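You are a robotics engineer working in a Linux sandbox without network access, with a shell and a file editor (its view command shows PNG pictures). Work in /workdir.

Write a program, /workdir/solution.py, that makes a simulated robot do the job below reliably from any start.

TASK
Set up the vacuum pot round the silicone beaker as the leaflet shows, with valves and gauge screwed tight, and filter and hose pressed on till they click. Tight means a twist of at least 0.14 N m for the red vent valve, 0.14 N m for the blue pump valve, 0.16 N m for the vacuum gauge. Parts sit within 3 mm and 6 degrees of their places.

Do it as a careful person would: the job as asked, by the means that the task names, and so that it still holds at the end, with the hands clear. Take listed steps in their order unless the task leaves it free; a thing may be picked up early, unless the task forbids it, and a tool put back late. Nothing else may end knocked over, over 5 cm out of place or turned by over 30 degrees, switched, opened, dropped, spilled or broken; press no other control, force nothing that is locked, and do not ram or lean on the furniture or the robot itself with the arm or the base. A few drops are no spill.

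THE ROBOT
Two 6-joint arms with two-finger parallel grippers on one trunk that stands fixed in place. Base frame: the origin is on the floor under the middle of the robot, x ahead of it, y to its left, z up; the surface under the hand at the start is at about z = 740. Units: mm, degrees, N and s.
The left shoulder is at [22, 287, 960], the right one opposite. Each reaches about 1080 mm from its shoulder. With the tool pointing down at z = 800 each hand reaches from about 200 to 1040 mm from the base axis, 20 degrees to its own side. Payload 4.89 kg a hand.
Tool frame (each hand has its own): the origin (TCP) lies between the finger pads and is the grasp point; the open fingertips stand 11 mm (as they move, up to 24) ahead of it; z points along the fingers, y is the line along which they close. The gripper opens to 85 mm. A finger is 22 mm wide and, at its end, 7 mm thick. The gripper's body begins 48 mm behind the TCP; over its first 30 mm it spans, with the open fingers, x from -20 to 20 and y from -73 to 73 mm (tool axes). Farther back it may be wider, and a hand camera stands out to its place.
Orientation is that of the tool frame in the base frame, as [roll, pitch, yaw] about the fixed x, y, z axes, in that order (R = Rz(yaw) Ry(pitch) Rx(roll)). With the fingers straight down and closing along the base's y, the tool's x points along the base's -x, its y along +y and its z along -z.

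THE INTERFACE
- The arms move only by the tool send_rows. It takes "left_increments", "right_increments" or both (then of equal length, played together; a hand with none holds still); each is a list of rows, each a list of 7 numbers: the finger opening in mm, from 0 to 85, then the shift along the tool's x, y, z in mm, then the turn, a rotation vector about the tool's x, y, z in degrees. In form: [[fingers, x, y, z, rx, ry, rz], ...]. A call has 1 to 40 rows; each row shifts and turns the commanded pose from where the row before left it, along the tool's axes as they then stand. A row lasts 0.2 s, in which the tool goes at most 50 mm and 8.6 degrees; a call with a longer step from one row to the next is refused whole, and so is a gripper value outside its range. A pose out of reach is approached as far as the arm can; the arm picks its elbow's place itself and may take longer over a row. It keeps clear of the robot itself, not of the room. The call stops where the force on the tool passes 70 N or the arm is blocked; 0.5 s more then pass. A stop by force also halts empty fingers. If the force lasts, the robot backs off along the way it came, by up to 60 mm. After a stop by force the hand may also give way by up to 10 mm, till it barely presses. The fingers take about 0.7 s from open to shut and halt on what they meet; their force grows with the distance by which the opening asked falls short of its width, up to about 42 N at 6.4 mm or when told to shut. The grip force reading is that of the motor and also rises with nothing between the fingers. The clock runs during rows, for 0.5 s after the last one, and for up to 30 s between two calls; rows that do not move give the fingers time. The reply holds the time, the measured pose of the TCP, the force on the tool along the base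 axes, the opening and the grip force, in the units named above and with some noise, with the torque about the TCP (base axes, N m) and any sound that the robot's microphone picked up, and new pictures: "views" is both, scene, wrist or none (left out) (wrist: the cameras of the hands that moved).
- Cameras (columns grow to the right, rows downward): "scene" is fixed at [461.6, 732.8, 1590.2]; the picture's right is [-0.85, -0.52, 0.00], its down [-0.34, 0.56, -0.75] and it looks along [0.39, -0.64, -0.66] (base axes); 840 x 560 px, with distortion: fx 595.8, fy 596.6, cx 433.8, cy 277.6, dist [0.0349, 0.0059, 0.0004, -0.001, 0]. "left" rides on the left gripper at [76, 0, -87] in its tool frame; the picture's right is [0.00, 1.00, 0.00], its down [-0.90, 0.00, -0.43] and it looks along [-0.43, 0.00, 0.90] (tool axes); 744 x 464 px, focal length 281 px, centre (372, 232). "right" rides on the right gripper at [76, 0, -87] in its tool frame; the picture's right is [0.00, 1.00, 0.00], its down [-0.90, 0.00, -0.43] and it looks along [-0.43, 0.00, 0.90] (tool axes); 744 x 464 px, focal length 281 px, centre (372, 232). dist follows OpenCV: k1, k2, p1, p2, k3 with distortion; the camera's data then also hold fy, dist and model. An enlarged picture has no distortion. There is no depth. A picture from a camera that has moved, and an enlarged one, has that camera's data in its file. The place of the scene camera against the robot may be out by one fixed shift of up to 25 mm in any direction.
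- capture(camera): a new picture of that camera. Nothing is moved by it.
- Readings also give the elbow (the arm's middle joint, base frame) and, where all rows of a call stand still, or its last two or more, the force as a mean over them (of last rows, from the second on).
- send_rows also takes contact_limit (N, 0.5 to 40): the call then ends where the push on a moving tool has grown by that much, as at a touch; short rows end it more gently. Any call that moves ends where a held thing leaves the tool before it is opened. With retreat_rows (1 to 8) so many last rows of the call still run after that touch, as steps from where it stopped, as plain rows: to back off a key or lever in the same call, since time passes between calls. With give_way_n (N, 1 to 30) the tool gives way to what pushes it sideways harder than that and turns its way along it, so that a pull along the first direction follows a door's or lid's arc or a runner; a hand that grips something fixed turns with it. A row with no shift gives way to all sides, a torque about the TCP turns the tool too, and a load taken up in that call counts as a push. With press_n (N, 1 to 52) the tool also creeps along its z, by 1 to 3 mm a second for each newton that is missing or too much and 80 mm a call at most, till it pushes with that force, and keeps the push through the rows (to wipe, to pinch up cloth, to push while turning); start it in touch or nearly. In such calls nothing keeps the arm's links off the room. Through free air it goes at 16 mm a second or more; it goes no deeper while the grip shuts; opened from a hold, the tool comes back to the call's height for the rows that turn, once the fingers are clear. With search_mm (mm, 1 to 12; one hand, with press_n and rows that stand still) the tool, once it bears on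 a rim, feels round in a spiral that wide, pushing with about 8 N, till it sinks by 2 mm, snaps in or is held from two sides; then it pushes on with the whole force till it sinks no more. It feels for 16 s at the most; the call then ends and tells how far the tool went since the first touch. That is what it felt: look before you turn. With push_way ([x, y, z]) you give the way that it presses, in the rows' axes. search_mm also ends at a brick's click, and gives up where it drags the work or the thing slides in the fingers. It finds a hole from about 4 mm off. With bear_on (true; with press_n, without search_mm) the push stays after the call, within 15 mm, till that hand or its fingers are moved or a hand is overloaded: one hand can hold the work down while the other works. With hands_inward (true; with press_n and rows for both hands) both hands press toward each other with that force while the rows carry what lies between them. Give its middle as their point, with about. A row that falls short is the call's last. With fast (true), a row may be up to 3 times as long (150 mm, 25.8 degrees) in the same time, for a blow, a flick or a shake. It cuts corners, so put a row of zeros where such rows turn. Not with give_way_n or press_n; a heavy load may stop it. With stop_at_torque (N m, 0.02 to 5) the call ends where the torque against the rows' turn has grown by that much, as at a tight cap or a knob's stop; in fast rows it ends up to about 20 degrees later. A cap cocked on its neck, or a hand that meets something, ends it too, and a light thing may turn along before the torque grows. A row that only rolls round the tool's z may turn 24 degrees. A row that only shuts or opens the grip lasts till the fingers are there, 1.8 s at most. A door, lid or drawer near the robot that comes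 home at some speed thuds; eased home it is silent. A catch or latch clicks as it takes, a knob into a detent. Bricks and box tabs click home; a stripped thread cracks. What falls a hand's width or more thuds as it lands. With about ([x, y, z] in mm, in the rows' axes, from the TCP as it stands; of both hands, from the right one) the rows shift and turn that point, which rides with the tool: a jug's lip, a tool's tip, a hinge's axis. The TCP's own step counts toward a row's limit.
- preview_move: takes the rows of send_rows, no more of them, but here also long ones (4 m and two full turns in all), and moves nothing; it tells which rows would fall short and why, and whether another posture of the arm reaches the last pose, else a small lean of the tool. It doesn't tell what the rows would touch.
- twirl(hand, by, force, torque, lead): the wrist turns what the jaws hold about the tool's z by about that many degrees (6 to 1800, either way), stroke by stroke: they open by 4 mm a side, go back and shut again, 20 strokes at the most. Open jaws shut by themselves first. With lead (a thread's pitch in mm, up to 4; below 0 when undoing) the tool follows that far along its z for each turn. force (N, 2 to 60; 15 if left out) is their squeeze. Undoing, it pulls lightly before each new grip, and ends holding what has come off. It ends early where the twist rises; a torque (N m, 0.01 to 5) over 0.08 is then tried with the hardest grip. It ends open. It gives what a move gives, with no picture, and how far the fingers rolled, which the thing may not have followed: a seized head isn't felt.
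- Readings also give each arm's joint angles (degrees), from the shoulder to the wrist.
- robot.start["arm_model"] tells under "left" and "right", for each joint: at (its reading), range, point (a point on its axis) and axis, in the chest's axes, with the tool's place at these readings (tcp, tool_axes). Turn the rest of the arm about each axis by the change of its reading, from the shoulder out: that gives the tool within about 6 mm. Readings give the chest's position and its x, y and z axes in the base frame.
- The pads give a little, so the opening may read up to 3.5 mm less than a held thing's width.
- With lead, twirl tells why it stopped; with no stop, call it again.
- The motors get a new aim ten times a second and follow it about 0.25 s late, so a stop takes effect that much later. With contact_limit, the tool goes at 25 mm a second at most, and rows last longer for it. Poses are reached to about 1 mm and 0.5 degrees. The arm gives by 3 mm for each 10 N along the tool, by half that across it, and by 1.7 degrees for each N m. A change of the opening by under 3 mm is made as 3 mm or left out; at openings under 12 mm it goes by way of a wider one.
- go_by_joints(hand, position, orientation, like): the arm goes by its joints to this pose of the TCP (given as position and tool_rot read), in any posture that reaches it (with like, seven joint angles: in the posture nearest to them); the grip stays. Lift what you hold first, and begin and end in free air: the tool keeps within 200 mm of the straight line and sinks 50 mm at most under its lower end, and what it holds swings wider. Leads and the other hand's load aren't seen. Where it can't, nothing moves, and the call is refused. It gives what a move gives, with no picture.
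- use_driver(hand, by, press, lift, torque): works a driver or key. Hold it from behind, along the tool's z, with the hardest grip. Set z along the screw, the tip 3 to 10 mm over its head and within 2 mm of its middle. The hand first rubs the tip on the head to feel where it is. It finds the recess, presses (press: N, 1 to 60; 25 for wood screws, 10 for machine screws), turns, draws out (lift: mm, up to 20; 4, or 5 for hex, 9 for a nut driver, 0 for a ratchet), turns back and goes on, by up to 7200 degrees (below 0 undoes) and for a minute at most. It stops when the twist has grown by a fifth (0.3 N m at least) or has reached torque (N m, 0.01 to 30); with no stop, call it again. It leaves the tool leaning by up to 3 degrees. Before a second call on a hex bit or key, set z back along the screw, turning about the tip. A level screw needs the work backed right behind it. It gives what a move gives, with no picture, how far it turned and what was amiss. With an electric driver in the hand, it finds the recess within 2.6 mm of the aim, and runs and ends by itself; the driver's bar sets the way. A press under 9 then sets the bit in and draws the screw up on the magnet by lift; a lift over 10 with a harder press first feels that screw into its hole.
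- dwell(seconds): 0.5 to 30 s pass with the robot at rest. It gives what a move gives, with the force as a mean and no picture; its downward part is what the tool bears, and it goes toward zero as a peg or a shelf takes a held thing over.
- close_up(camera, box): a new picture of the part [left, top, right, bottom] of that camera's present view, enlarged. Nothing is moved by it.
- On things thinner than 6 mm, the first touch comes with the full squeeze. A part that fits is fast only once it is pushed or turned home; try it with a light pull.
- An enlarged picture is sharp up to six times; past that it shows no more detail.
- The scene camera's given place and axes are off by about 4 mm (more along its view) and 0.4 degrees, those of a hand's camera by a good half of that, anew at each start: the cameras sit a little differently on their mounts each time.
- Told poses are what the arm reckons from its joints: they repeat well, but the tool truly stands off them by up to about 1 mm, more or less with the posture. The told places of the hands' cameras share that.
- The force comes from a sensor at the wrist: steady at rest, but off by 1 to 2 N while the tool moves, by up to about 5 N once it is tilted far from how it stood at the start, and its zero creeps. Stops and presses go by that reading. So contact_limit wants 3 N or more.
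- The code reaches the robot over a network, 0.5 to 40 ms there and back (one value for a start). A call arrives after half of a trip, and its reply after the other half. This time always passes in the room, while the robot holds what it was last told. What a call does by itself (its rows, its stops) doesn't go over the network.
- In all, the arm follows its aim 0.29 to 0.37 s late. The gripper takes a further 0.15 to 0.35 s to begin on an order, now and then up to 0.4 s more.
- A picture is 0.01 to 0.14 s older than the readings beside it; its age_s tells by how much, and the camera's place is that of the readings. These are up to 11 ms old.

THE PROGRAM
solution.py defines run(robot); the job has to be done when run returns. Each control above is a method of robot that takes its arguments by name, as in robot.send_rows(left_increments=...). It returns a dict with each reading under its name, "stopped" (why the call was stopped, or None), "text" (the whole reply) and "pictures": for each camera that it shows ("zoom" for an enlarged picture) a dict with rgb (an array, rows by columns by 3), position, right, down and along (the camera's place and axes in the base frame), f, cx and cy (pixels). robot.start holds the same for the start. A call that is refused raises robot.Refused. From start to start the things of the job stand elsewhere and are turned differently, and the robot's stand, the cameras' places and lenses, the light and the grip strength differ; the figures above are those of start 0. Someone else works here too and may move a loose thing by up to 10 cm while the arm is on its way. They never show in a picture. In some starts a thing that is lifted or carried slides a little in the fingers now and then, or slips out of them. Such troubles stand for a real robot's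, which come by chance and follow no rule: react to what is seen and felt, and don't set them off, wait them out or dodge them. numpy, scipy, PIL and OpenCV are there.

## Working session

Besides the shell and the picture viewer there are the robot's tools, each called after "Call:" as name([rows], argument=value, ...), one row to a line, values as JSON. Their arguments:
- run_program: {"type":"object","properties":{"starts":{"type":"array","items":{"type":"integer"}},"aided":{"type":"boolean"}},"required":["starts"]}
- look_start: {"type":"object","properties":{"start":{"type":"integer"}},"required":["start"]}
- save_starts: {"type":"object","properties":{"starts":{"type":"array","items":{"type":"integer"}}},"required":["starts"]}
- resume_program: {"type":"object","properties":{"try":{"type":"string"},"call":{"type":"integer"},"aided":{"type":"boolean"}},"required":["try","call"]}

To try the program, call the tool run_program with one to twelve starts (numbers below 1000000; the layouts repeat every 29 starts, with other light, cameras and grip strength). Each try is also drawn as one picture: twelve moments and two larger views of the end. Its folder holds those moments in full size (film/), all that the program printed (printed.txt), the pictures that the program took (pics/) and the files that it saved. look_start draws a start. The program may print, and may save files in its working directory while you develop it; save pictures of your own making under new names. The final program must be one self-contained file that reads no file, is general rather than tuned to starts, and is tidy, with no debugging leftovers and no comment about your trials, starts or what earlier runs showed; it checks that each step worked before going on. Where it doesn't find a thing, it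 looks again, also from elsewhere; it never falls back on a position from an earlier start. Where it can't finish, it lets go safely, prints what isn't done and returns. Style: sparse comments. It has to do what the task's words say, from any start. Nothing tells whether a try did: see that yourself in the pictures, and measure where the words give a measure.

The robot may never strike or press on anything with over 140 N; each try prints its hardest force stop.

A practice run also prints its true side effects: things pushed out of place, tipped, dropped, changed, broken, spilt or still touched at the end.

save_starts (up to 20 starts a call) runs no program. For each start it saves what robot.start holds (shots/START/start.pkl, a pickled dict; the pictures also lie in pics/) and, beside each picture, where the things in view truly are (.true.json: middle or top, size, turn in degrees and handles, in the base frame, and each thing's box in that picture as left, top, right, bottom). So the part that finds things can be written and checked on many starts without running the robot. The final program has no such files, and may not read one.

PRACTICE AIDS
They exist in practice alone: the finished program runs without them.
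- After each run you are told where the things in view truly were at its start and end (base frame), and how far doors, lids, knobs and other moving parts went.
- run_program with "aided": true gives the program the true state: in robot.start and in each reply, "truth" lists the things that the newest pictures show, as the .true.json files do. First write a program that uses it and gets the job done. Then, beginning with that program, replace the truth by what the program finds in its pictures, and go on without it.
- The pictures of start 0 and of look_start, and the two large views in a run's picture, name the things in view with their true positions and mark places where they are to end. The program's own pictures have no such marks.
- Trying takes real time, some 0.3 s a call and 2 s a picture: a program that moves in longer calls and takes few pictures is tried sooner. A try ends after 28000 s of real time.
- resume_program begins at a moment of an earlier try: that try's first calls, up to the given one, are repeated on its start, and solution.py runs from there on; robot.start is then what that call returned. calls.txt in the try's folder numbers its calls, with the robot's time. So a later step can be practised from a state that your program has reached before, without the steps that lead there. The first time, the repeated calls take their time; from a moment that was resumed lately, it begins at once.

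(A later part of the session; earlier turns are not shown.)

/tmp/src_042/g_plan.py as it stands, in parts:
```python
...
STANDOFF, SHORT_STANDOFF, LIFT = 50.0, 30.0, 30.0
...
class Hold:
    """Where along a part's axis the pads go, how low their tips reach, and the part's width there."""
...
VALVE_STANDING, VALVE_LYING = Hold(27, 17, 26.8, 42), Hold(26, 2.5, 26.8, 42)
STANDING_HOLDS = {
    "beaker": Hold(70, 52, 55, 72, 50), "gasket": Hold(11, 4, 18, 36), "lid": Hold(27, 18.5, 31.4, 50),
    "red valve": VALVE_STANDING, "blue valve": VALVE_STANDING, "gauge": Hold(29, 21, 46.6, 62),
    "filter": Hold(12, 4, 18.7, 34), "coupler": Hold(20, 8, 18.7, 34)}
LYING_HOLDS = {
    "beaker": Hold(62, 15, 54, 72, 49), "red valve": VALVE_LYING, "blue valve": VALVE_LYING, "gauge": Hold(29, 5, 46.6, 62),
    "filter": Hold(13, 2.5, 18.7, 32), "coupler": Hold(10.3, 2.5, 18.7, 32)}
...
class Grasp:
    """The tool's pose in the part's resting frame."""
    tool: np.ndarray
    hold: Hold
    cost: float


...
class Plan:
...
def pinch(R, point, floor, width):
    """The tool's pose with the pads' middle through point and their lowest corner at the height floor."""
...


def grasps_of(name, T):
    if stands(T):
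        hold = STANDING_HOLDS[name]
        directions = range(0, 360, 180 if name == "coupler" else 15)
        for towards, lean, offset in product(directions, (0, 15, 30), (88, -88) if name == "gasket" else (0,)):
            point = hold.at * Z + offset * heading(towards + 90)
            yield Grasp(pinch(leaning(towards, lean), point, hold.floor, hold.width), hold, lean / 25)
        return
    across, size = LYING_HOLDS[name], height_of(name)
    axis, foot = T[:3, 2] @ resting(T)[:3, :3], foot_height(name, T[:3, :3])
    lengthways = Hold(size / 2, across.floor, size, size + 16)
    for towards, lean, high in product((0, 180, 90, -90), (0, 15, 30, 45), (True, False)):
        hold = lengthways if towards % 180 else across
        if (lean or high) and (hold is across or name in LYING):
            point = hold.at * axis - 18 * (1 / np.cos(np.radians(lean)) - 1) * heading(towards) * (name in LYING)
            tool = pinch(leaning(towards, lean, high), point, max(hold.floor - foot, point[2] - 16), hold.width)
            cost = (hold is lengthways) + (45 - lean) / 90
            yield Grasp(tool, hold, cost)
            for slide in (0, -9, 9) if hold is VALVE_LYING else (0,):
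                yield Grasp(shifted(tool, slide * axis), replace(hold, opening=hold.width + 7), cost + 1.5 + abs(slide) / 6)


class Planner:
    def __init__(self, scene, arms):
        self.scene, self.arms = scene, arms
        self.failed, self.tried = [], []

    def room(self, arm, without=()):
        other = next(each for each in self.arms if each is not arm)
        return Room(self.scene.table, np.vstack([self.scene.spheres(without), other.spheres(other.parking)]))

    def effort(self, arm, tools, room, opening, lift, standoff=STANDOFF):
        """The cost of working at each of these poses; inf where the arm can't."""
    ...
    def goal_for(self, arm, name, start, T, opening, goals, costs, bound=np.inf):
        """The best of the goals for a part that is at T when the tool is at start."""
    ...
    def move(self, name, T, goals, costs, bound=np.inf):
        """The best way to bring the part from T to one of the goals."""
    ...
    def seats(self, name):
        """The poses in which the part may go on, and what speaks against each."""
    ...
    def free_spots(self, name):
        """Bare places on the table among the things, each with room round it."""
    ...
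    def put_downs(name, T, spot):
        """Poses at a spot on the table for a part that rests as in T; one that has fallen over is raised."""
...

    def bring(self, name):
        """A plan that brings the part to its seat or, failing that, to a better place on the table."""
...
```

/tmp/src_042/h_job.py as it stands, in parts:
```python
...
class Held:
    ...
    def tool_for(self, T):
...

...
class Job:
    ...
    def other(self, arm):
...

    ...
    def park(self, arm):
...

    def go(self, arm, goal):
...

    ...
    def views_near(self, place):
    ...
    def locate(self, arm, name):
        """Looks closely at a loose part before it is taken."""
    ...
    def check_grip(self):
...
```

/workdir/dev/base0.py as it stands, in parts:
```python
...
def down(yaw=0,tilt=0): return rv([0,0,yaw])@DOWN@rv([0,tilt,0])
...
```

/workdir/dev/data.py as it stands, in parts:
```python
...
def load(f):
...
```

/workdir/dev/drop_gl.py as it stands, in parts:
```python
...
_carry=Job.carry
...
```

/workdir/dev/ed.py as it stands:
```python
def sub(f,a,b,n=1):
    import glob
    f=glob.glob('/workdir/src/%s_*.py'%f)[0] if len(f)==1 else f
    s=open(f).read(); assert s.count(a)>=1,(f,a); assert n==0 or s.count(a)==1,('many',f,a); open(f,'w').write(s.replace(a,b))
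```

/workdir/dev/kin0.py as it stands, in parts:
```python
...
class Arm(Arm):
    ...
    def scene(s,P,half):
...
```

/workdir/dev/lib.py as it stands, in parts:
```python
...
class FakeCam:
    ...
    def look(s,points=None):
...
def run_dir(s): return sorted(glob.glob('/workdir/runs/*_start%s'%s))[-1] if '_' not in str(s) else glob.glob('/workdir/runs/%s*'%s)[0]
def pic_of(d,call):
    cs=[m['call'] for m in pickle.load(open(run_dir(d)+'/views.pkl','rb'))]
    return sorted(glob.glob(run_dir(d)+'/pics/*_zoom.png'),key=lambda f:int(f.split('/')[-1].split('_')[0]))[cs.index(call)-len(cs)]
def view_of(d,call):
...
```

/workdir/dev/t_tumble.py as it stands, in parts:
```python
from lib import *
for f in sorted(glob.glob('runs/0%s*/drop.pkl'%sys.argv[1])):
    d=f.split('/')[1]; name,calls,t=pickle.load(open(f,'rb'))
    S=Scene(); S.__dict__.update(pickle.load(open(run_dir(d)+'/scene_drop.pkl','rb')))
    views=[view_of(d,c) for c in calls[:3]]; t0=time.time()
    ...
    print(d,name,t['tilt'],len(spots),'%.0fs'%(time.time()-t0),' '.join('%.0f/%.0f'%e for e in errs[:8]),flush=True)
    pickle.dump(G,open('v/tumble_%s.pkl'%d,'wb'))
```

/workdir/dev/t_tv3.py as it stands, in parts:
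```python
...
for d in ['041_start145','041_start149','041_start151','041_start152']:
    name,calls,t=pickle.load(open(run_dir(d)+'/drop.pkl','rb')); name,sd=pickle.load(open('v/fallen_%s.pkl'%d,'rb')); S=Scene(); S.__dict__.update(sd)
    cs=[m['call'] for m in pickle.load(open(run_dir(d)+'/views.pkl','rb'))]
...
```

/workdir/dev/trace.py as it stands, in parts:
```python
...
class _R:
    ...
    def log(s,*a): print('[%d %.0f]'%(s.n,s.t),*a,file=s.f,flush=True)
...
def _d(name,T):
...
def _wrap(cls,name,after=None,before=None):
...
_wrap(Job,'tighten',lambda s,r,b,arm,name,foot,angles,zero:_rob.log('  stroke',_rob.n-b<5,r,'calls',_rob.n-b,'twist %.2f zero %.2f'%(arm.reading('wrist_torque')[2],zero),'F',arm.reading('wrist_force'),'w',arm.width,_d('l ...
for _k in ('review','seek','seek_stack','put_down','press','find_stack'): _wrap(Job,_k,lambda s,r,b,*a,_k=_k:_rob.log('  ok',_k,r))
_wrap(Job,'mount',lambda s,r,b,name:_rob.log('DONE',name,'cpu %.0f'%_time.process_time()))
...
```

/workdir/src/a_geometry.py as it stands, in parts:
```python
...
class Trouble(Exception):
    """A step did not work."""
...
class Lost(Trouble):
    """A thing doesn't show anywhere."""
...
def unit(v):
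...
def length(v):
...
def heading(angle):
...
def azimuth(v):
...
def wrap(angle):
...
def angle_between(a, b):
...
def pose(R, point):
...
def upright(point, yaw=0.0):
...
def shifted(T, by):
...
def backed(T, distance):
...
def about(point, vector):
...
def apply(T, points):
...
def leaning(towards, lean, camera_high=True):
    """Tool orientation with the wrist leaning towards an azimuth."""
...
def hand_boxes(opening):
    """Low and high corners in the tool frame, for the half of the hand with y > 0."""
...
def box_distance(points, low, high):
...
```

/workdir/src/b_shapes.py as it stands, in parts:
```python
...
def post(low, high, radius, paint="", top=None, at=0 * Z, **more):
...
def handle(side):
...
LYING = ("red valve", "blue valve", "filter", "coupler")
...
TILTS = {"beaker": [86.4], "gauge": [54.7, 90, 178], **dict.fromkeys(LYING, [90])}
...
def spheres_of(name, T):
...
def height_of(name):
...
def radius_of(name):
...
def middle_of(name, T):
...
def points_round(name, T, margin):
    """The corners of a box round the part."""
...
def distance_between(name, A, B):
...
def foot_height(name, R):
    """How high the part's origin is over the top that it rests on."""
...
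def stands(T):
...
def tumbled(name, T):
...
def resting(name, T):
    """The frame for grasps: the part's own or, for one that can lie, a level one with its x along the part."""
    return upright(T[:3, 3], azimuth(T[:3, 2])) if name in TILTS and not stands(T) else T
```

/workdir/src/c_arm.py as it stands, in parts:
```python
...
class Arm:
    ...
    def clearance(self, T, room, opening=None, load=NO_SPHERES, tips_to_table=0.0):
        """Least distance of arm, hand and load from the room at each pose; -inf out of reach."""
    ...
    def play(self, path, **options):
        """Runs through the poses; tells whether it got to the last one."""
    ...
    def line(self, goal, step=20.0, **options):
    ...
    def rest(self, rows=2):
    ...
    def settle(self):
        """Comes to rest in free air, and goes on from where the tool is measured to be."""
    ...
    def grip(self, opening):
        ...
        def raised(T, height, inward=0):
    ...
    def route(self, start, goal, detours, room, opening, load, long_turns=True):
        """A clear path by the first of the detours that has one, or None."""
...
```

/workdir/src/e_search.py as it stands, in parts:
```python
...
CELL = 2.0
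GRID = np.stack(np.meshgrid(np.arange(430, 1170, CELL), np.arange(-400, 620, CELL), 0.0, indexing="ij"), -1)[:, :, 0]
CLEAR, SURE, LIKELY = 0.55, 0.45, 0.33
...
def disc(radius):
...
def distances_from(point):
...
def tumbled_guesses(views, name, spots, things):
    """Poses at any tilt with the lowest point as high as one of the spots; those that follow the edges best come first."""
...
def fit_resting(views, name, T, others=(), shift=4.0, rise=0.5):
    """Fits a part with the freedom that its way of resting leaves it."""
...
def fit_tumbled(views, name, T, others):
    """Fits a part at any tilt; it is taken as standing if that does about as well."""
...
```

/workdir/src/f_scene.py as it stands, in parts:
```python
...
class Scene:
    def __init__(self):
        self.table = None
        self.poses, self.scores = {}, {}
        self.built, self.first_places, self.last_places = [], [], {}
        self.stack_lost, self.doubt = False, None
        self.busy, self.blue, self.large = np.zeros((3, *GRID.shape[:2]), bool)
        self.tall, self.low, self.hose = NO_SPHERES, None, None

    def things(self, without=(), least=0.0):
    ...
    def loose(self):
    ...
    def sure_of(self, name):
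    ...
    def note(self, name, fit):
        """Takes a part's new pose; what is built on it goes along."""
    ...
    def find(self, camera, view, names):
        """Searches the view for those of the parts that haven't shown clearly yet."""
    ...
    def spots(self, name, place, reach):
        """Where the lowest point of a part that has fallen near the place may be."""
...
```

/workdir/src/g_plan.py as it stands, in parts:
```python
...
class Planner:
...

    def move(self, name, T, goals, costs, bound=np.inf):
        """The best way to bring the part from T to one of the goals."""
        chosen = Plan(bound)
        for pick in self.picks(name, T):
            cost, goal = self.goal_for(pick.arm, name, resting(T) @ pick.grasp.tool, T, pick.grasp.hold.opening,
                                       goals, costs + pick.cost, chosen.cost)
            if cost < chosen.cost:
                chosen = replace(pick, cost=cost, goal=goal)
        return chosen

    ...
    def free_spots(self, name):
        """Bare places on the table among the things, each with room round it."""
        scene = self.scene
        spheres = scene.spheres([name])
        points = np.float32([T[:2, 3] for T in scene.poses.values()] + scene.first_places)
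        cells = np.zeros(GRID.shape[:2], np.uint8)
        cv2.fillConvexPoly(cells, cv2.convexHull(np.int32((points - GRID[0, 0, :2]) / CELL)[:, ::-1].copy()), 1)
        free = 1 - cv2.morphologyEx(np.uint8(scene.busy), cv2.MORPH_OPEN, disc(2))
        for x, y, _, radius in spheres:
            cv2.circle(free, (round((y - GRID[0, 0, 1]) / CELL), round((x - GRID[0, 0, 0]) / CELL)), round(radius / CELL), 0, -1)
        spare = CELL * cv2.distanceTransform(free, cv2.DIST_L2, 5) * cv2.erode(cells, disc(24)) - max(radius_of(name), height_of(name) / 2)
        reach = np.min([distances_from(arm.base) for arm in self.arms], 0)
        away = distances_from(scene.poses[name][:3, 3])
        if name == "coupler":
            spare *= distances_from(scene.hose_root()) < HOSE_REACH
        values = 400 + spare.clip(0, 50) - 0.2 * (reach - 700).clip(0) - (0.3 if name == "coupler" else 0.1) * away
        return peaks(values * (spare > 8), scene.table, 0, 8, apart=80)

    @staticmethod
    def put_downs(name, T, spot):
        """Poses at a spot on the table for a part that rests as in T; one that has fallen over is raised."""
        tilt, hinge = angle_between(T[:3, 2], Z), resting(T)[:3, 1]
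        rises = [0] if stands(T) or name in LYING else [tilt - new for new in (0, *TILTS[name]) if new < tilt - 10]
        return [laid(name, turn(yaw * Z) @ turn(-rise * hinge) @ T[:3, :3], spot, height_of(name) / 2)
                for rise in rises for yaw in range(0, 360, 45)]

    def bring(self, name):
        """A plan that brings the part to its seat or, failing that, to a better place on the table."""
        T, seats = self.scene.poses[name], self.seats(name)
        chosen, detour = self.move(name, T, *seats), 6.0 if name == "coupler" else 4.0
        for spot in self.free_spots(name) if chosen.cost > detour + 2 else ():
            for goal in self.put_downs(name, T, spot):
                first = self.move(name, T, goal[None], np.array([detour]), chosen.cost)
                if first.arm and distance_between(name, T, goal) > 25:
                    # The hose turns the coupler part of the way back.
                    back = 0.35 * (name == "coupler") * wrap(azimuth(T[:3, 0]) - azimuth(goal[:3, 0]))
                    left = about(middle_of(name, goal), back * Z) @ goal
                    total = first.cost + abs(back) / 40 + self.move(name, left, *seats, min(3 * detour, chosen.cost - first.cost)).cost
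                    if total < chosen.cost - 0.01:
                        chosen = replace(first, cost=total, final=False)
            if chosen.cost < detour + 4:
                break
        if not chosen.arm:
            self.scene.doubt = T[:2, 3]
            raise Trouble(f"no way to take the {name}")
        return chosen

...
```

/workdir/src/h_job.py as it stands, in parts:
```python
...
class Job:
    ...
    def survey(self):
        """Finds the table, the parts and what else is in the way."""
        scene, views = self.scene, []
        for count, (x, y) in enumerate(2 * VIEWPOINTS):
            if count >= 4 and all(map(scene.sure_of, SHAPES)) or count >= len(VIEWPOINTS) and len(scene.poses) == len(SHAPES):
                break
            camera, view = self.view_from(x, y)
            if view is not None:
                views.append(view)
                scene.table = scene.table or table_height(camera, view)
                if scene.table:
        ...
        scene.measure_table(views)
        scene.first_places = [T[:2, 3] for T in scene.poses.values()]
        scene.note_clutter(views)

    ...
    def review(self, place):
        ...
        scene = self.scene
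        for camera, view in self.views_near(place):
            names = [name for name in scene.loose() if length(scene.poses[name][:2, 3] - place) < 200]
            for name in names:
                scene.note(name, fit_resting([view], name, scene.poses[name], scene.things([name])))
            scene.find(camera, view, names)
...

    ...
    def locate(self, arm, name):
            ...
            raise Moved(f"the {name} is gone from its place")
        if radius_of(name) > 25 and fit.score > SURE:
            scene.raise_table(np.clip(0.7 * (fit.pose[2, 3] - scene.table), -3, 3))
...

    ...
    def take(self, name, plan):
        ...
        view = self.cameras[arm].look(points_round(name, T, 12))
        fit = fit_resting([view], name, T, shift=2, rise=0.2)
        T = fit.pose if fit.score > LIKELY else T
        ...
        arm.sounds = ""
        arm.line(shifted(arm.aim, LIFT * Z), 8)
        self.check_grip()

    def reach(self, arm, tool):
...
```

View /workdir/v/a.png

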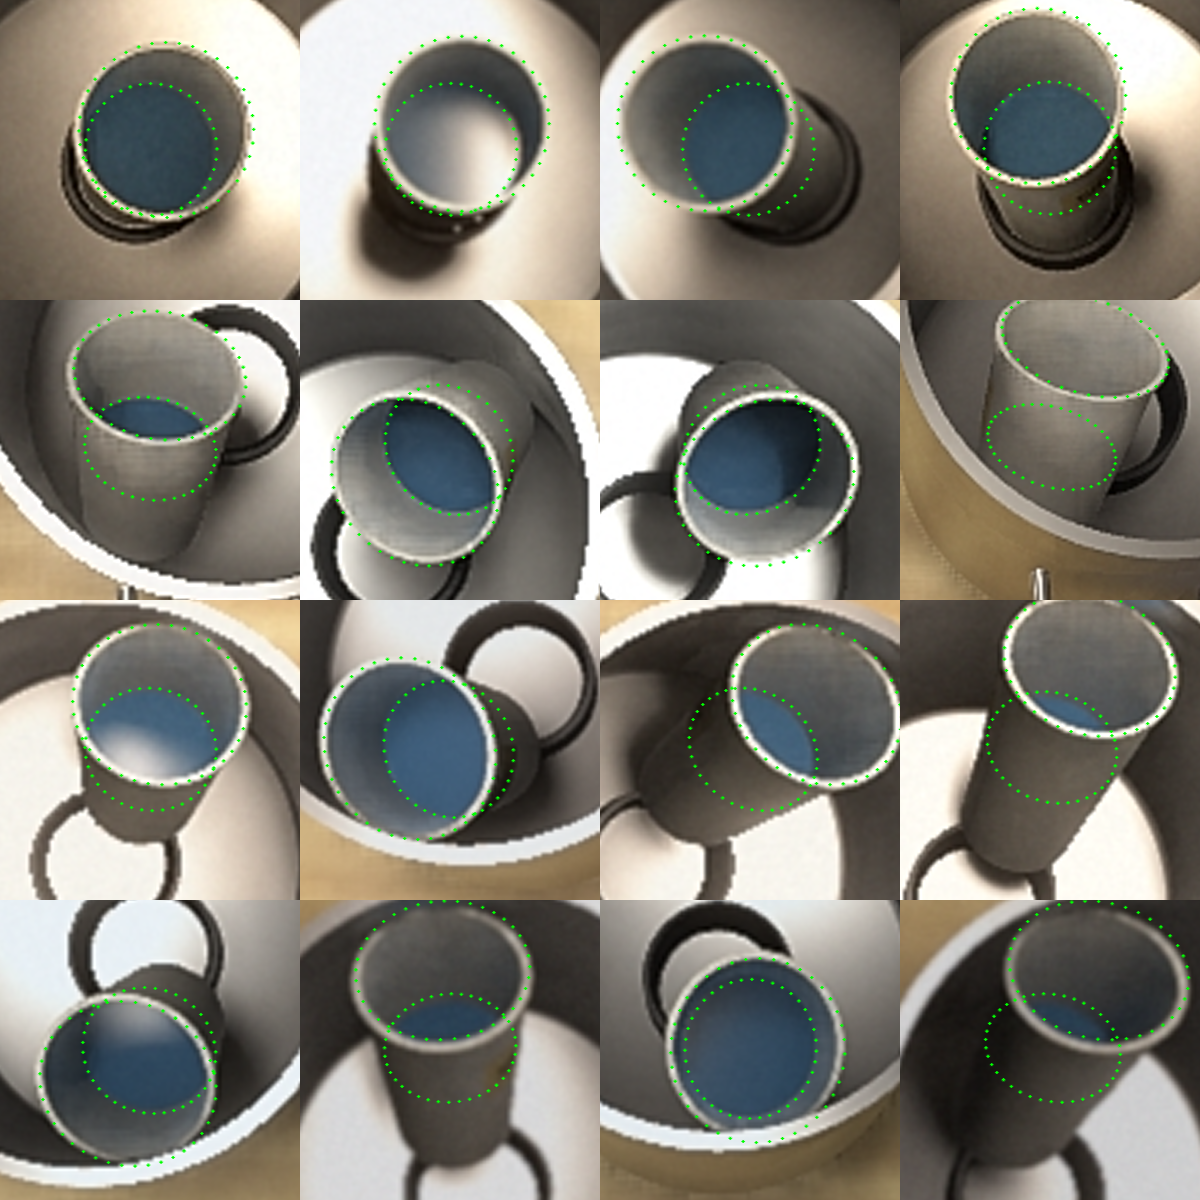

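```bash
cd /workdir && python - <<'EOF'
import sys; sys.path.insert(0,'dev')
from ed import sub
sub('b','''post(78.5, 80, 28.5, bore=26.7)],''','''post(78.5, 80, 28.5, bore=26.7),
               post(41.5, 42, 24, "blue", opaque=False)],''')
EOF
cat > dev/t_tumble2.py <<'EOF'
from lib import *
import lib
_b=best
for f in sorted(glob.glob('runs/0%s*/drop.pkl'%sys.argv[1])):
    d=f.split('/')[1]; name,calls,t=pickle.load(open(f,'rb'))
    S=Scene(); S.__dict__.update(pickle.load(open(run_dir(d)+'/scene_drop.pkl','rb')))
    views=[view_of(d,c) for c in calls[:3]]; t0=time.time()
    cs=[m['call'] for m in pickle.load(open(run_dir(d)+'/views.pkl','rb'))]
    zooms=[view_of(d,cs[cs.index(c)+1]) for c in calls[:3]]
    G=pickle.load(open('v/tumble_%s.pkl'%d,'rb'))
    c=np.array(t['centre']); out=[]; fits=[]
    def best(fs):
        fs=list(fs); out.append(' '.join('%.3f:%.0f/%.0f'%(a.score,length(middle_of(name,a.pose)-c),angle_between(a.pose[:3,2],Z)) for a in fs)); return _b(fs)
    lib.best=best
    b=_b(fit_tumbled(zooms,name,T,S.things()) for T in G[:4])
    print(d,name,t['tilt'],t['yaw'],'%.0fs'%(time.time()-t0),' ; '.join(out),'| %.2f'%b.score,middle_of(name,b.pose)-c,'%.1f %.0f'%(angle_between(b.pose[:3,2],Z),azimuth(b.pose[:3,0])),flush=True)
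    S.note(name,b); pickle.dump((name,S.__dict__),open('v/fallen_%s.pkl'%d,'wb'))
EOF
export OMP_NUM_THREADS=1; (python dev/t_tumble2.py 41 > v/t41.txt &) ; python dev/t_tumble2.py 42; cat v/t41.txt; cat dev/t_survey.py
```

```text
042_start153 gasket 49 -76.0 5s 0.666:1/49 0.252:7/0 ; 0.667:1/49 0.252:7/0 ; 0.484:2/46 0.250:7/0 ; 0.667:1/49 0.252:7/0 | 0.67 [ 0.24 -1.24  0.  ] 49.4 -6
042_start154 lid 0 -89.0 9s 0.733:1/0 0.743:1/0 ; 0.733:1/0 0.743:1/0 ; 0.733:1/0 0.743:1/0 ; 0.733:1/0 0.743:1/0 | 0.74 [-0.43  0.28 -0.49] 0.0 -89
042_start155 lid 0 -109.0 9s 0.679:2/1 0.693:2/0 ; 0.679:2/1 0.693:2/0 ; 0.679:2/1 0.693:2/0 ; 0.679:2/1 0.693:2/0 | 0.69 [ 1.38  0.25 -1.38] 0.0 -109
042_start156 lid 0 -85.0 9s 0.639:1/2 0.647:1/0 ; 0.635:2/1 0.647:1/0 ; 0.635:2/1 0.647:1/0 ; 0.640:1/2 0.647:1/0 | 0.65 [-0.   -1.45 -0.35] 0.0 -85
042_start158 gasket 47 -72.0 5s 0.670:1/47 0.333:5/0 ; 0.670:1/47 0.336:5/0 ; 0.670:1/47 0.333:5/0 ; 0.669:1/47 0.334:5/0 | 0.67 [-0.18 -0.31 -1.1 ] 47.3 -6
042_start159 lid 0 -90.0 9s 0.632:1/1 0.639:2/0 ; 0.632:1/1 0.639:2/0 ; 0.632:1/1 0.639:2/0 ; 0.632:1/1 0.639:2/0 | 0.64 [ 1.13 -1.12 -0.16] 0.0 -91
042_start160 lid 0 -93.0 9s 0.653:1/0 0.663:1/0 ; 0.653:1/0 0.663:1/0 ; 0.653:1/0 0.663:1/0 ; 0.653:1/0 0.663:1/0 | 0.66 [ 0.76  0.1  -0.17] 0.0 -93
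042_start161 gasket 5 -100.0 5s 0.677:3/6 0.626:5/0 ; 0.675:3/6 0.626:5/0 ; 0.677:3/6 0.627:5/0 ; 0.502:7/5 0.598:2/0 | 0.68 [ 1.66 -0.12 -2.08] 6.1 -0
042_start162 gasket 49 -77.0 5s 0.668:2/50 0.324:9/0 ; 0.668:2/50 0.324:9/0 ; 0.482:5/41 0.324:9/0 ; 0.668:2/50 0.324:9/0 | 0.67 [ 0.59 -1.17 -1.24] 49.8 -4
042_start163 gasket 53 -79.0 5s 0.733:1/53 0.270:10/0 ; 0.734:1/53 0.270:10/0 ; 0.481:10/48 0.286:8/0 ; 0.733:1/53 0.268:8/0 | 0.73 [-0.43 -1.22  0.02] 53.1 -12
042_start164 lid 63 -106.0 8s 0.658:1/62 0.215:19/0 ; 0.658:1/62 0.215:18/0 ; 0.195:141/27 0.169:148/0 ; 0.658:1/62 0.215:18/0 | 0.66 [ 0.56  0.09 -1.14] 62.0 -106
041_start145 beaker 0 74.0 3s 0.727:4/2 0.739:5/0 ; 0.725:5/2 0.740:5/0 ; 0.699:4/7 0.739:4/0 ; 0.725:4/2 0.739:5/0 | 0.74 [-0.25  0.74 -4.51] 0.0 0
041_start146 beaker 62 -6.0 3s 0.719:1/63 0.451:35/0 ; 0.719:1/63 0.450:35/0 ; 0.600:9/79 0.461:62/0 ; 0.719:1/63 0.450:35/0 | 0.72 [ 0.01 -0.6  -1.19] 63.0 0
041_start147 beaker 18 -92.0 3s 0.726:1/17 0.662:12/0 ; 0.726:1/17 0.661:12/0 ; 0.665:13/13 0.665:12/0 ; 0.683:7/9 0.665:12/0 | 0.73 [-0.5   0.55  1.13] 16.9 -2
041_start148 beaker 65 165.0 3s 0.682:2/67 0.357:37/0 ; 0.682:2/67 0.357:37/0 ; 0.597:2/89 0.354:52/0 ; 0.606:4/88 0.357:53/0 | 0.68 [1.8  0.65 0.99] 67.1 -15
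041_start149 beaker 30 -142.0 3s 0.739:1/33 0.571:22/0 ; 0.739:1/33 0.572:22/0 ; 0.651:6/25 0.576:22/0 ; 0.739:1/33 0.574:21/0 | 0.74 [ 1.1   0.52 -0.3 ] 32.6 -1
041_start150 beaker 59 126.0 3s 0.664:2/59 0.408:48/0 ; 0.442:51/72 0.229:86/0 ; 0.664:2/59 0.410:48/0 ; 0.664:2/59 0.410:48/0 | 0.66 [ 0.05 -0.54 -2.16] 59.3 15
041_start151 beaker 16 31.0 4s 0.700:1/16 0.646:13/0 ; 0.637:7/9 0.647:13/0 ; 0.646:7/13 0.646:13/0 ; 0.637:9/6 0.646:13/0 | 0.70 [ 0.   -0.51 -1.19] 15.7 -1
041_start152 beaker 19 -90.0 3s 0.649:10/14 0.664:13/0 ; 0.658:13/6 0.663:13/0 ; 0.708:0/20 0.664:13/0 ; 0.665:4/14 0.663:13/0 | 0.71 [ 0.22 -0.18  0.2 ] 20.0 0
import re,glob,sys,numpy as np
for f in sorted(sum([glob.glob('runs/%s*/trace.txt'%r) for r in sys.argv[1:]],[])):
    out=[]
    for l in open(f):
        m=re.match(r'\[(\d+) \d+\]   (\d\.\d\d) (\D+) \[(.*?)\] yaw (\S+) tilt (\S+) TRUE \[(.*?)\] \S+ y(\S+)',l)
        if m:
            p=np.array(m[4].split(),float)[:2]; t=np.array(m[7].split(','),float); e=np.linalg.norm(p-t); n=m[1]
            if float(m[2])<.55 or e>(9 if m[3]=='coupler' else 5): out.append('%s %s e%.0f'%(m[3],m[2],e))
    print(f.split('/')[1],n,out)
```

```bash
cd /workdir && python - <<'EOF'
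import sys; sys.path.insert(0,'dev')
from ed import sub
sub('g','''LYING_HOLDS = {
    "beaker": Hold(62, 15, 54, 72, 49), "red valve": VALVE_LYING, "blue valve": VALVE_LYING, "gauge": Hold(29, 5, 46.6, 62),
    "filter": Hold(13, 2.5, 18.7, 32), "coupler": Hold(10.3, 2.5, 18.7, 32)}
''','''LYING_HOLDS = {
    "beaker": Hold(64, 12, 54, 72, 49), "red valve": VALVE_LYING, "blue valve": VALVE_LYING, "gauge": Hold(29, 5, 46.6, 62),
    "filter": Hold(13, 2.5, 18.7, 32), "coupler": Hold(10.3, 2.5, 18.7, 32)}
# How far along its axis a lying part may be taken from the best place, where room is short.
SLIDES = {"beaker": (12, -20, -40), "red valve": (-9, 9), "blue valve": (-9, 9)}
''')
sub('g','''    if stands(T):
        hold = STANDING_HOLDS[name]
''','''    if stands(T) or name not in TILTS:
        hold = STANDING_HOLDS[name]
''')
sub('g','''    axis, foot = T[:3, 2] @ resting(T)[:3, :3], foot_height(name, T[:3, :3])
''','''    own = np.linalg.inv(resting(name, T)) @ T
    axis, foot, spheres = own[:3, 2], foot_height(name, T[:3, :3]), spheres_of(name, own)
''')
sub('g','''            for slide in (0, -9, 9) if hold is VALVE_LYING else (0,):
                yield Grasp(shifted(tool, slide * axis), replace(hold, opening=hold.width + 7), cost + 1.5 + abs(slide) / 6)
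''','''            for slide in (0, *SLIDES.get(name, ())) if hold is across else (0,):
                slid, taper = shifted(tool, slide * axis), 0.08 * slide * (name == "beaker")
                if (box_distance(apply(np.linalg.inv(slid), spheres[:, :3]), *hand_boxes(hold.width)[3]) - spheres[:, 3]).min() > 4:
                    narrow = Hold(hold.at + slide, hold.floor, hold.width + taper, hold.width + 7, hold.squeeze + taper)
                    yield Grasp(slid, narrow, cost + 1.5 + abs(slide) / 6)
''')
sub('g','tools = resting(T) @ np.array','tools = resting(name, T) @ np.array')
EOF
grep -n "resting(" src/*.py dev/trace.py | grep -v fit_resting
```

```text
src/b_shapes.py:135:def resting(name, T):
src/g_plan.py:64:    own = np.linalg.inv(resting(name, T)) @ T
src/g_plan.py:117:                tools = resting(name, T) @ np.array([grasp.tool for grasp in group])
src/g_plan.py:175:            cost, goal = self.goal_for(pick.arm, name, resting(T) @ pick.grasp.tool, T, pick.grasp.hold.opening,
src/g_plan.py:218:        tilt, hinge = angle_between(T[:3, 2], Z), resting(T)[:3, 1]
src/h_job.py:273:        self.go(arm, backed(resting(scene.poses[name]) @ plan.grasp.tool, STANDOFF))
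src/h_job.py:275:        tool = resting(T) @ plan.grasp.tool
dev/trace.py:43:    T=self.scene.poses[name]; a=resting(T)@p.grasp.tool
```

```bash
cd /workdir && python - <<'EOF'
import sys; sys.path.insert(0,'dev')
from ed import sub
sub('g','''    def move(self, name, T, goals, costs, bound=np.inf):
        """The best way to bring the part from T to one of the goals."""
        chosen = Plan(bound)
        for pick in self.picks(name, T):
            cost, goal = self.goal_for(pick.arm, name, resting(T) @ pick.grasp.tool, T, pick.grasp.hold.opening,
''','''    def move(self, name, T, picks, goals, costs, bound=np.inf):
        """The best way to bring the part from T to one of the goals."""
        chosen = Plan(bound)
        for pick in picks:
            cost, goal = self.goal_for(pick.arm, name, resting(name, T) @ pick.grasp.tool, T, pick.grasp.hold.opening,
''')
sub('g','''        points = np.float32([T[:2, 3] for T in scene.poses.values()] + scene.first_places)
        cells = np.zeros(GRID.shape[:2], np.uint8)
        cv2.fillConvexPoly(cells, cv2.convexHull(np.int32((points - GRID[0, 0, :2]) / CELL)[:, ::-1].copy()), 1)
''','''        points = np.float32([T[:2, 3] for T in scene.poses.values()] + list(scene.first_places.values()))
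        cells = np.zeros(GRID.shape[:2], np.uint8)
        cv2.fillConvexPoly(cells, cv2.convexHull(np.int32((points - GRID[0, 0, :2]) / CELL)[:, ::-1].copy()), 1)
        own = distances_from(scene.first_places[name]) < 10 if name in scene.first_places else False
''')
sub('g','''        spare = CELL * cv2.distanceTransform(free, cv2.DIST_L2, 5) * cv2.erode(cells, disc(24)) - max(radius_of(name), height_of(name) / 2)
''','''        spare = CELL * cv2.distanceTransform(free, cv2.DIST_L2, 5) * (cv2.erode(cells, disc(24)) | own)
        spare += 8 * own - max(radius_of(name), height_of(name) / 2)
''')
sub('g','''        """Poses at a spot on the table for a part that rests as in T; one that has fallen over is raised."""
        tilt, hinge = angle_between(T[:3, 2], Z), resting(T)[:3, 1]
        rises = [0] if stands(T) or name in LYING else [tilt - new for new in (0, *TILTS[name]) if new < tilt - 10]
''','''        """Poses at a spot on the table for a part that rests as in T; one that has tumbled is raised or laid down."""
        tilt, hinge = angle_between(T[:3, 2], Z), heading(azimuth(T[:3, 2]) + 90)
        rises = [tilt - new for new in (0, *TILTS.get(name, ()))] if tumbled(name, T) else [0]
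''')
sub('g','''        T, seats = self.scene.poses[name], self.seats(name)
        chosen, detour = self.move(name, T, *seats), 6.0 if name == "coupler" else 4.0
        for spot in self.free_spots(name) if chosen.cost > detour + 2 else ():
            for goal in self.put_downs(name, T, spot):
                first = self.move(name, T, goal[None], np.array([detour]), chosen.cost)
                if first.arm and distance_between(name, T, goal) > 25:
                    # The hose turns the coupler part of the way back.
                    back = 0.35 * (name == "coupler") * wrap(azimuth(T[:3, 0]) - azimuth(goal[:3, 0]))
                    left = about(middle_of(name, goal), back * Z) @ goal
                    total = first.cost + abs(back) / 40 + self.move(name, left, *seats, min(3 * detour, chosen.cost - first.cost)).cost
                    if total < chosen.cost - 0.01:
                        chosen = replace(first, cost=total, final=False)
            if chosen.cost < detour + 4:
                break
''','''        T, seats, detour = self.scene.poses[name], self.seats(name), 6.0 if name == "coupler" else 4.0
        picks = self.picks(name, T)
        chosen = Plan(np.inf) if tumbled(name, T) else self.move(name, T, picks, *seats)
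        for spot in self.free_spots(name) if chosen.cost > detour + 2 else ():
            for goal in self.put_downs(name, T, spot):
                first = self.move(name, T, picks, goal[None], np.array([detour]), chosen.cost)
                if first.arm and distance_between(name, T, goal) > 25:
                    # The hose turns the coupler part of the way back.
                    back = 0.35 * (name == "coupler") * wrap(azimuth(T[:3, 0]) - azimuth(goal[:3, 0]))
                    left, bound = about(middle_of(name, goal), back * Z) @ goal, min(3 * detour, chosen.cost - first.cost)
                    onward = (3 * detour + angle_between(left[:3, 2], Z) / 20 if tumbled(name, left)
                              else self.move(name, left, self.picks(name, left), *seats, bound).cost)
                    if first.cost + abs(back) / 40 + onward < chosen.cost - 0.01:
                        chosen = replace(first, cost=first.cost + abs(back) / 40 + onward, final=False)
            if chosen.cost < detour + 4:
                break
''')
sub('f','self.built, self.first_places, self.last_places = [], [], {}','self.built, self.first_places, self.last_places = [], {}, {}')
sub('h','scene.first_places = [T[:2, 3] for T in scene.poses.values()]','scene.first_places = {name: T[:2, 3] for name, T in scene.poses.items()}')
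sub('h','''            names = [name for name in scene.loose() if length(scene.poses[name][:2, 3] - place) < 200]
''','''            names = [name for name in scene.loose() if length(scene.poses[name][:2, 3] - place) < 200
                     and not tumbled(name, scene.poses[name])]
''')
sub('h','''        scene = self.scene
        for camera, view in self.views_near(scene.last_places.get(name, scene.poses["pot"][:2, 3])):
            scene.find(camera, view, [name])
            if scene.sure_of(name):
                return
        if name not in scene.poses:
            raise Lost(f"the {name} wasn't found")
''','''        scene = self.scene
        place = scene.last_places.get(name, scene.poses["pot"][:2, 3])
        for reach in (170, 450) if name in scene.last_places and name not in LYING else ():
            fit = self.seek_tumbled(name, place, reach)
            if fit.score > max(SURE, scene.scores.get(name, 0)):
                scene.note(name, fit)
            if fit.score >= CLEAR:
                return
        for camera, view in self.views_near(place):
            scene.find(camera, view, [name])
            if scene.sure_of(name):
                return
        if name not in scene.poses:
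            raise Lost(f"the {name} wasn't found")

    def seek_tumbled(self, name, place, reach):
        """Looks from three sides for a part that may have come to rest at any tilt."""
        others, views = self.scene.things([name]), [view for _, view in islice(self.views_near(place), 3)]
        guesses = tumbled_guesses(views, name, self.scene.spots(name, place, reach), others)[:8]
        T = best(fit_tumbled(views, name, guess, others) for guess in guesses).pose
        views = [camera.look(points_round(name, T, 25)) for camera, _ in islice(self.views_near(T[:2, 3]), 3)]
        return best(fit_tumbled(views, name, guess, others) for guess in [T, *guesses])
''')
sub('h','if radius_of(name) > 25 and fit.score > SURE:','if radius_of(name) > 25 and fit.score > SURE and name not in scene.last_places:')
sub('h','backed(resting(scene.poses[name]) @','backed(resting(name, scene.poses[name]) @')
sub('h','tool = resting(T) @','tool = resting(name, T) @')
sub('h','fit = fit_resting([view], name, T, shift=2, rise=0.2)','fit = fit_resting([view], name, T, scene.things([name]), shift=2, rise=0.2)')
sub('h','''        arm.line(shifted(arm.aim, LIFT * Z), 8)
        self.check_grip()
''','''        arm.line(shifted(arm.aim, self.way_out(arm) if tumbled(name, T) else LIFT * Z), 8)
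        self.check_grip()

    def way_out(self, arm):
        """The clearest straight line for lifting a part off what it leans on."""
        room, shares = self.planner.room(arm), np.linspace(0.1, 1, 10)[:, None]
        ways = [90 * unit(Z + slope * heading(towards)) for slope in (0, 0.3, 1, 3) for towards in range(0, 360, 30)]
        return max(ways, key=lambda way: arm.clearance(shifted(arm.aim, shares * way), room, load=arm.load).clip(-50, 8).mean() + way[2] / 45)
''')
sub('dev/trace.py','a=resting(T)@p','a=resting(name,T)@p')
sub('dev/trace.py',"for _k in ('review',","_wrap(Job,'seek_tumbled',lambda s,r,b,name,place,reach:_rob.log('  tumbled',reach,'%.2f'%r.score,_d(name,r.pose)))\nfor _k in ('way_out','review',")
EOF
cat > dev/t_fallen.py <<'EOF'
from lib import *
class Rob: pass
for f in sorted(glob.glob('v/fallen_0%s*.pkl'%sys.argv[1])):
    d=f[9:-4]; name,sd=pickle.load(open(f,'rb')); S=Scene(); S.__dict__.update(sd)
    S.first_places=dict(zip(pickle.load(open(run_dir(d)+'/scene.pkl','rb'))['poses'],S.first_places))
    r=Rob(); r.start=pickle.load(open(run_dir(d)+'/start.pkl','rb')); arms=[Arm(r,'left'),Arm(r,'right')]; P=Planner(S,arms); t0=time.time(); T=S.poses[name]
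    try: p=P.bring(name)
    except Trouble as e: print(d,name,'%.0f'%angle_between(T[:3,2],Z),e,len(P.picks(name,T)),len(P.free_spots(name)),flush=True); continue
    a=resting(name,T)@p.grasp.tool; b=p.goal@np.linalg.inv(T)@a
    print(d,name,'%.0f'%angle_between(T[:3,2],Z),'%.0fs'%(time.time()-t0),p.arm.name,'cost %.1f'%p.cost,p.final,p.grasp.hold,'lean %.0f -> %.0f'%(angle_between(a[:3,2],-Z),angle_between(b[:3,2],-Z)),p.goal[:3,3],'%.0f'%angle_between(p.goal[:3,2],Z),len(P.picks(name,T)),flush=True)
EOF
export OMP_NUM_THREADS=1; (python dev/t_fallen.py 41 > v/t41.txt 2>&1 &) ; python dev/t_fallen.py 42; cat v/t41.txt
```

```text
042_start153 gasket 49 6s left cost 5.7 False Hold(at=11, floor=4, width=18, opening=36, squeeze=0.0) lean 49 -> 0 [920.   274.   877.65] 0 17
042_start154 lid 0 1s left cost 0.7 True Hold(at=27, floor=18.5, width=31.4, opening=50, squeeze=0.0) lean 0 -> 0 [776.41  30.37 983.85] 0 65
042_start155 lid 0 1s left cost 0.6 True Hold(at=27, floor=18.5, width=31.4, opening=50, squeeze=0.0) lean 0 -> 0 [688.66 170.01 983.61] 0 74
042_start156 lid 0 1s left cost 0.6 True Hold(at=27, floor=18.5, width=31.4, opening=50, squeeze=0.0) lean 0 -> 0 [672.17  37.85 984.05] 0 116
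042_start158 gasket 47 17s left cost 5.8 False Hold(at=11, floor=4, width=18, opening=36, squeeze=0.0) lean 47 -> 0 [862.   246.   877.33] 0 40
042_start159 lid 0 1s left cost 0.6 True Hold(at=27, floor=18.5, width=31.4, opening=50, squeeze=0.0) lean 0 -> 0 [727.73  78.11 984.25] 0 81
042_start160 lid 0 1s left cost 0.6 True Hold(at=27, floor=18.5, width=31.4, opening=50, squeeze=0.0) lean 0 -> 0 [744.99  74.55 983.24] 0 78
042_start161 gasket 6 13s left cost 5.7 False Hold(at=11, floor=4, width=18, opening=36, squeeze=0.0) lean 6 -> 0 [930.   382.   877.39] 0 89
042_start162 gasket 50 17s left cost 5.7 False Hold(at=11, floor=4, width=18, opening=36, squeeze=0.0) lean 50 -> 0 [860.   298.   877.75] 0 63
042_start163 gasket 53 13s left cost 5.7 False Hold(at=11, floor=4, width=18, opening=36, squeeze=0.0) lean 53 -> 0 [858.   240.   877.63] 0 24
042_start164 lid 62 3s left cost 5.9 False Hold(at=27, floor=18.5, width=31.4, opening=50, squeeze=0.0) lean 62 -> 0 [674.   336.   875.89] 0 55
041_start145 beaker 0 2s left cost 1.0 True Hold(at=70, floor=52, width=55, opening=72, squeeze=50) lean 0 -> 0 [787.54  29.81 886.11] 0 76
041_start146 beaker 63 no way to take the beaker 0 7
041_start147 beaker 17 18s left cost 11.3 False Hold(at=44, floor=12, width=52.4, opening=61, squeeze=47.4) lean 30 -> 47 [ 630.   -180.    878.62] 0 1
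041_start148 beaker 67 no way to take the beaker 0 7
041_start149 beaker 33 41s left cost 9.9 False Hold(at=76, floor=12, width=54.96, opening=61, squeeze=49.96) lean 15 -> 18 [662.   232.   878.67] 0 12
041_start150 beaker 59 6s right cost 12.9 False Hold(at=64, floor=12, width=54.0, opening=61, squeeze=49.0) lean 30 -> 89 [ 698.   -158.    877.68] 0 1
041_start151 beaker 16 no way to take the beaker 0 5
041_start152 beaker 20 no way to take the beaker 0 7
```

```bash
cd /workdir && python - <<'EOF'
import sys; sys.path.insert(0,'dev')
from ed import sub
sub('b','''    opaque: bool = True

''','''    opaque: bool = True
    ball: float = 0.0  # radius of the spheres that stand for a wall with room on both sides

''')
sub('b','''            radius = self.ra + t * (self.rb - self.ra) - size
''','''            radius = self.ra + t * (self.rb - self.ra) - (self.ball or size)
''')
sub('b','np.full(len(points), size)]','np.full(len(points), self.ball or size)]')
sub('b','post(3, 100.5, 85, bore=83, rim=False), post(100.5, 102, 88.5, bore=83), post(8, 17.5, 31, bore=25),\n            *handle(1)',
 'post(3, 100.5, 85, bore=83, rim=False, ball=2), post(100.5, 102, 88.5, bore=83), post(8, 17.5, 31, bore=25),\n            *handle(1)')
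sub('g','''            for slide in (0, *SLIDES.get(name, ())) if hold is across else (0,):
                slid, taper = shifted(tool, slide * axis), 0.08 * slide * (name == "beaker")
''','''            for slide, roll in product((0, *SLIDES.get(name, ())) if hold is across else (0,), rolls):
                slid, taper = about(0 * Z, roll * axis) @ shifted(tool, slide * axis), 0.08 * slide * (name == "beaker")
''')
sub('g','cost + 1.5 + abs(slide) / 6)','cost + 1.5 + abs(slide) / 6 + abs(roll) / 20)')
sub('g','''    lengthways = Hold(size / 2, across.floor, size, size + 16)
''','''    lengthways, rolls = Hold(size / 2, across.floor, size, size + 16), (0,) if name in LYING else (0, -10, 10, -20, 20, -30, 30)
''')
sub('g','self.effort(arm, tools, room, opening, 70)):','self.effort(arm, tools, room, opening, 0 if tumbled(name, T) else 70)):')
EOF
export OMP_NUM_THREADS=1; python dev/t_fallen.py 41; grep END runs/040*/trace.txt
```

```text
041_start145 beaker 0 2s left cost 0.8 True Hold(at=70, floor=52, width=55, opening=72, squeeze=50) lean 0 -> 0 [787.54  29.81 886.11] 0 95
041_start146 beaker 63 7s right cost 9.8 False Hold(at=64, floor=12, width=54.0, opening=61, squeeze=49.0) lean 15 -> 78 [ 610.   -136.    878.68] 0 13
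041_start147 beaker 17 12s left cost 7.2 False Hold(at=64, floor=12, width=54, opening=72, squeeze=49) lean 30 -> 47 [ 700.   -140.    878.62] 0 46
041_start148 beaker 67 6s right cost 8.9 False Hold(at=64, floor=12, width=54.0, opening=61, squeeze=49.0) lean 15 -> 82 [ 660.   -154.    877.74] 0 24
041_start149 beaker 33 44s left cost 9.2 False Hold(at=64, floor=12, width=54.0, opening=61, squeeze=49.0) lean 17 -> 18 [662.   232.   878.67] 0 96
041_start150 beaker 59 11s right cost 9.6 False Hold(at=64, floor=12, width=54.0, opening=61, squeeze=49.0) lean 15 -> 74 [ 614.   -140.    877.68] 0 10
041_start151 beaker 16 12s left cost 8.0 False Hold(at=64, floor=12, width=54.0, opening=61, squeeze=49.0) lean 45 -> 61 [760.   232.   878.52] 0 23
041_start152 beaker 20 18s left cost 8.7 False Hold(at=64, floor=12, width=54.0, opening=61, squeeze=49.0) lean 45 -> 65 [760.   166.   878.64] 0 18
runs/040_start116/trace.txt:[484 992] END cpu 112
runs/040_start117/trace.txt:[436 884] END cpu 108
runs/040_start118/trace.txt:[522 1062] END cpu 127
runs/040_start119/trace.txt:[181 217] END cpu 116
runs/040_start120/trace.txt:[449 976] END cpu 105
runs/040_start121/trace.txt:[416 921] END cpu 99
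runs/040_start122/trace.txt:[449 948] END cpu 114
runs/040_start123/trace.txt:[448 936] END cpu 104
runs/040_start124/trace.txt:[709 1377] END cpu 210
runs/040_start125/trace.txt:[453 992] END cpu 120
runs/040_start126/trace.txt:[279 550] END cpu 79
runs/040_start127/trace.txt:[483 952] END cpu 117
```

```bash
cd /workdir && python - <<'EOF'
import sys,re; sys.path.insert(0,'dev')
from ed import sub
s=open('src/g_plan.py').read()
a=s.index('def grasps_of'); b=s.index('class Planner')
s=s[:a]+'''def grasps_of(name, T):
    return grasps_along(name, T) if stands(T) or name not in TILTS else grasps_across(name, T)


def grasps_along(name, T):
    """Grasps that come from the part's top."""
    hold, directions = STANDING_HOLDS[name], range(0, 360, 180 if name == "coupler" else 15)
    for towards, lean, offset in product(directions, (0, 15, 30), (88, -88) if name == "gasket" else (0,)):
        point = hold.at * Z + offset * heading(towards + 90)
        yield Grasp(T @ pinch(leaning(towards, lean), point, hold.floor, hold.width), hold, lean / 25)


def grasps_across(name, T):
    """Grasps from above for a part that lies or leans."""
    across, size, spheres = LYING_HOLDS[name], height_of(name), spheres_of(name, T)
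    foot, axis, ground = T[:3, 3], T[:3, 2], T[2, 3] - foot_height(name, T[:3, :3])
    lengthways, rolls = Hold(size / 2, across.floor, size, size + 16), (0,) if name in LYING else (0, -10, 10, -20, 20, -30, 30)
    for side, lean, high in product((0, 180, 90, -90), (0, 15, 30, 45), (True, False)):
        hold, towards = lengthways if side % 180 else across, azimuth(axis) + side
        if (lean or high) and (hold is across or name in LYING):
            point = foot + hold.at * axis - 18 * (1 / np.cos(np.radians(lean)) - 1) * heading(towards) * (name in LYING)
            tool = pinch(leaning(towards, lean, high), point, max(ground + hold.floor, point[2] - 16), hold.width)
            cost = (hold is lengthways) + (45 - lean) / 90
            yield Grasp(tool, hold, cost)
            for slide, roll in product((0, *SLIDES.get(name, ())) if hold is across else (0,), rolls):
                slid, taper = about(foot, roll * axis) @ shifted(tool, slide * axis), 0.08 * slide * (name == "beaker")
                if (box_distance(apply(np.linalg.inv(slid), spheres[:, :3]), *hand_boxes(hold.width)[3]) - spheres[:, 3]).min() > 4:
                    narrow = Hold(hold.at + slide, hold.floor, hold.width + taper, hold.width + 7, hold.squeeze + taper)
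                    yield Grasp(slid, narrow, cost + 1.5 + abs(slide) / 6 + abs(roll) / 20)


'''+s[b:]
open('src/g_plan.py','w').write(s)
sub('g','''    """The tool's pose in the part's resting frame."""
''','')
sub('g','tools = resting(name, T) @ np.array([grasp.tool for grasp in group])','tools = np.array([grasp.tool for grasp in group])')
sub('g','''pick.arm, name, resting(name, T) @ pick.grasp.tool, T, pick.grasp.hold.opening,
                                       goals, costs + pick.cost, chosen.cost)''','''pick.arm, name, pick.grasp.tool, T, pick.grasp.hold.opening, goals, costs + pick.cost, chosen.cost)''')
sub('b','''    """The frame for grasps: the part's own or, for one that can lie, a level one with its x along the part."""
    return upright(T[:3, 3], azimuth(T[:3, 2])) if name in TILTS and not stands(T) else T''','''    """The frame that a grasp follows: the part's own or, for a small one that lies, a level one."""
    return upright(T[:3, 3], azimuth(T[:3, 2])) if name in LYING and not stands(T) else T''')
sub('h','''        self.go(arm, backed(resting(name, scene.poses[name]) @ plan.grasp.tool, STANDOFF))
        T = self.locate(arm, name)
        tool = resting(name, T) @ plan.grasp.tool
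''','''        self.go(arm, backed(plan.grasp.tool, STANDOFF))
        expected, T = scene.poses[name], self.locate(arm, name)
        tool = resting(name, T) @ np.linalg.inv(resting(name, expected)) @ plan.grasp.tool
''')
sub('dev/trace.py','a=resting(name,T)@p.grasp.tool','a=p.grasp.tool')
sub('dev/t_fallen.py','a=resting(name,T)@p.grasp.tool','a=p.grasp.tool')
EOF
cat > dev/drop3.py <<'EOF'

# ---- forced drops near the pot
_dropped=set(); _carry=Job.carry; _rng=[None]
def _drop(s,T):
    h=s.held
    if h.name in DROP and h.name not in _dropped:
        _rng[0]=_rng[0] or np.random.default_rng(int(_rob.start['pictures']['left']['rgb'].sum()))
        _dropped.add(h.name); s.park(s.other(h.arm)); path=s.route(h.arm,h.tool_for(T))
        d=np.linalg.norm(((path@h.in_hand)[:,:3,3]-T[:3,3])[:,:2],axis=1)
        k=int(np.argmax(d<=_rng[0].uniform(0,DROP[h.name])))
        h.arm.play(path[:k+1]); _rob.log('DROP',h.name,k,len(path),h.pose[:3,3]); h.arm.grip(min(85,h.hold.width+14)); h.arm.rest(3); h.arm.grip(0); h.arm.settle()
        raise Trouble('dropped')
    _carry(s,T)
Job.carry=_drop
_mount=Job.mount
def _m(s,name):
    _mount(s,name)
    if name==list(DROP)[-1]: raise Trouble('test over')
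Job.mount=_m
EOF
(cat dev/drop3.py; echo "DROP={'beaker':150,'gasket':170,'lid':190}") > dev/drop4.py
python dev/t_fallen.py 41_start14 && ./mk.sh x dev/drop4.py
```

```text
041_start145 beaker 0 2s left cost 0.8 True Hold(at=70, floor=52, width=55, opening=72, squeeze=50) lean 0 -> 0 [787.54  29.81 886.11] 0 95
041_start146 beaker 63 7s right cost 9.8 False Hold(at=64, floor=12, width=54.0, opening=61, squeeze=49.0) lean 15 -> 78 [ 610.   -136.    878.68] 0 13
041_start147 beaker 17 12s left cost 7.2 False Hold(at=64, floor=12, width=54, opening=72, squeeze=49) lean 30 -> 47 [ 700.   -140.    878.62] 0 46
041_start148 beaker 67 6s right cost 8.9 False Hold(at=64, floor=12, width=54.0, opening=61, squeeze=49.0) lean 15 -> 82 [ 660.   -154.    877.74] 0 24
041_start149 beaker 33 44s left cost 9.2 False Hold(at=64, floor=12, width=54.0, opening=61, squeeze=49.0) lean 17 -> 18 [662.   232.   878.67] 0 96
2051 solution.py
```

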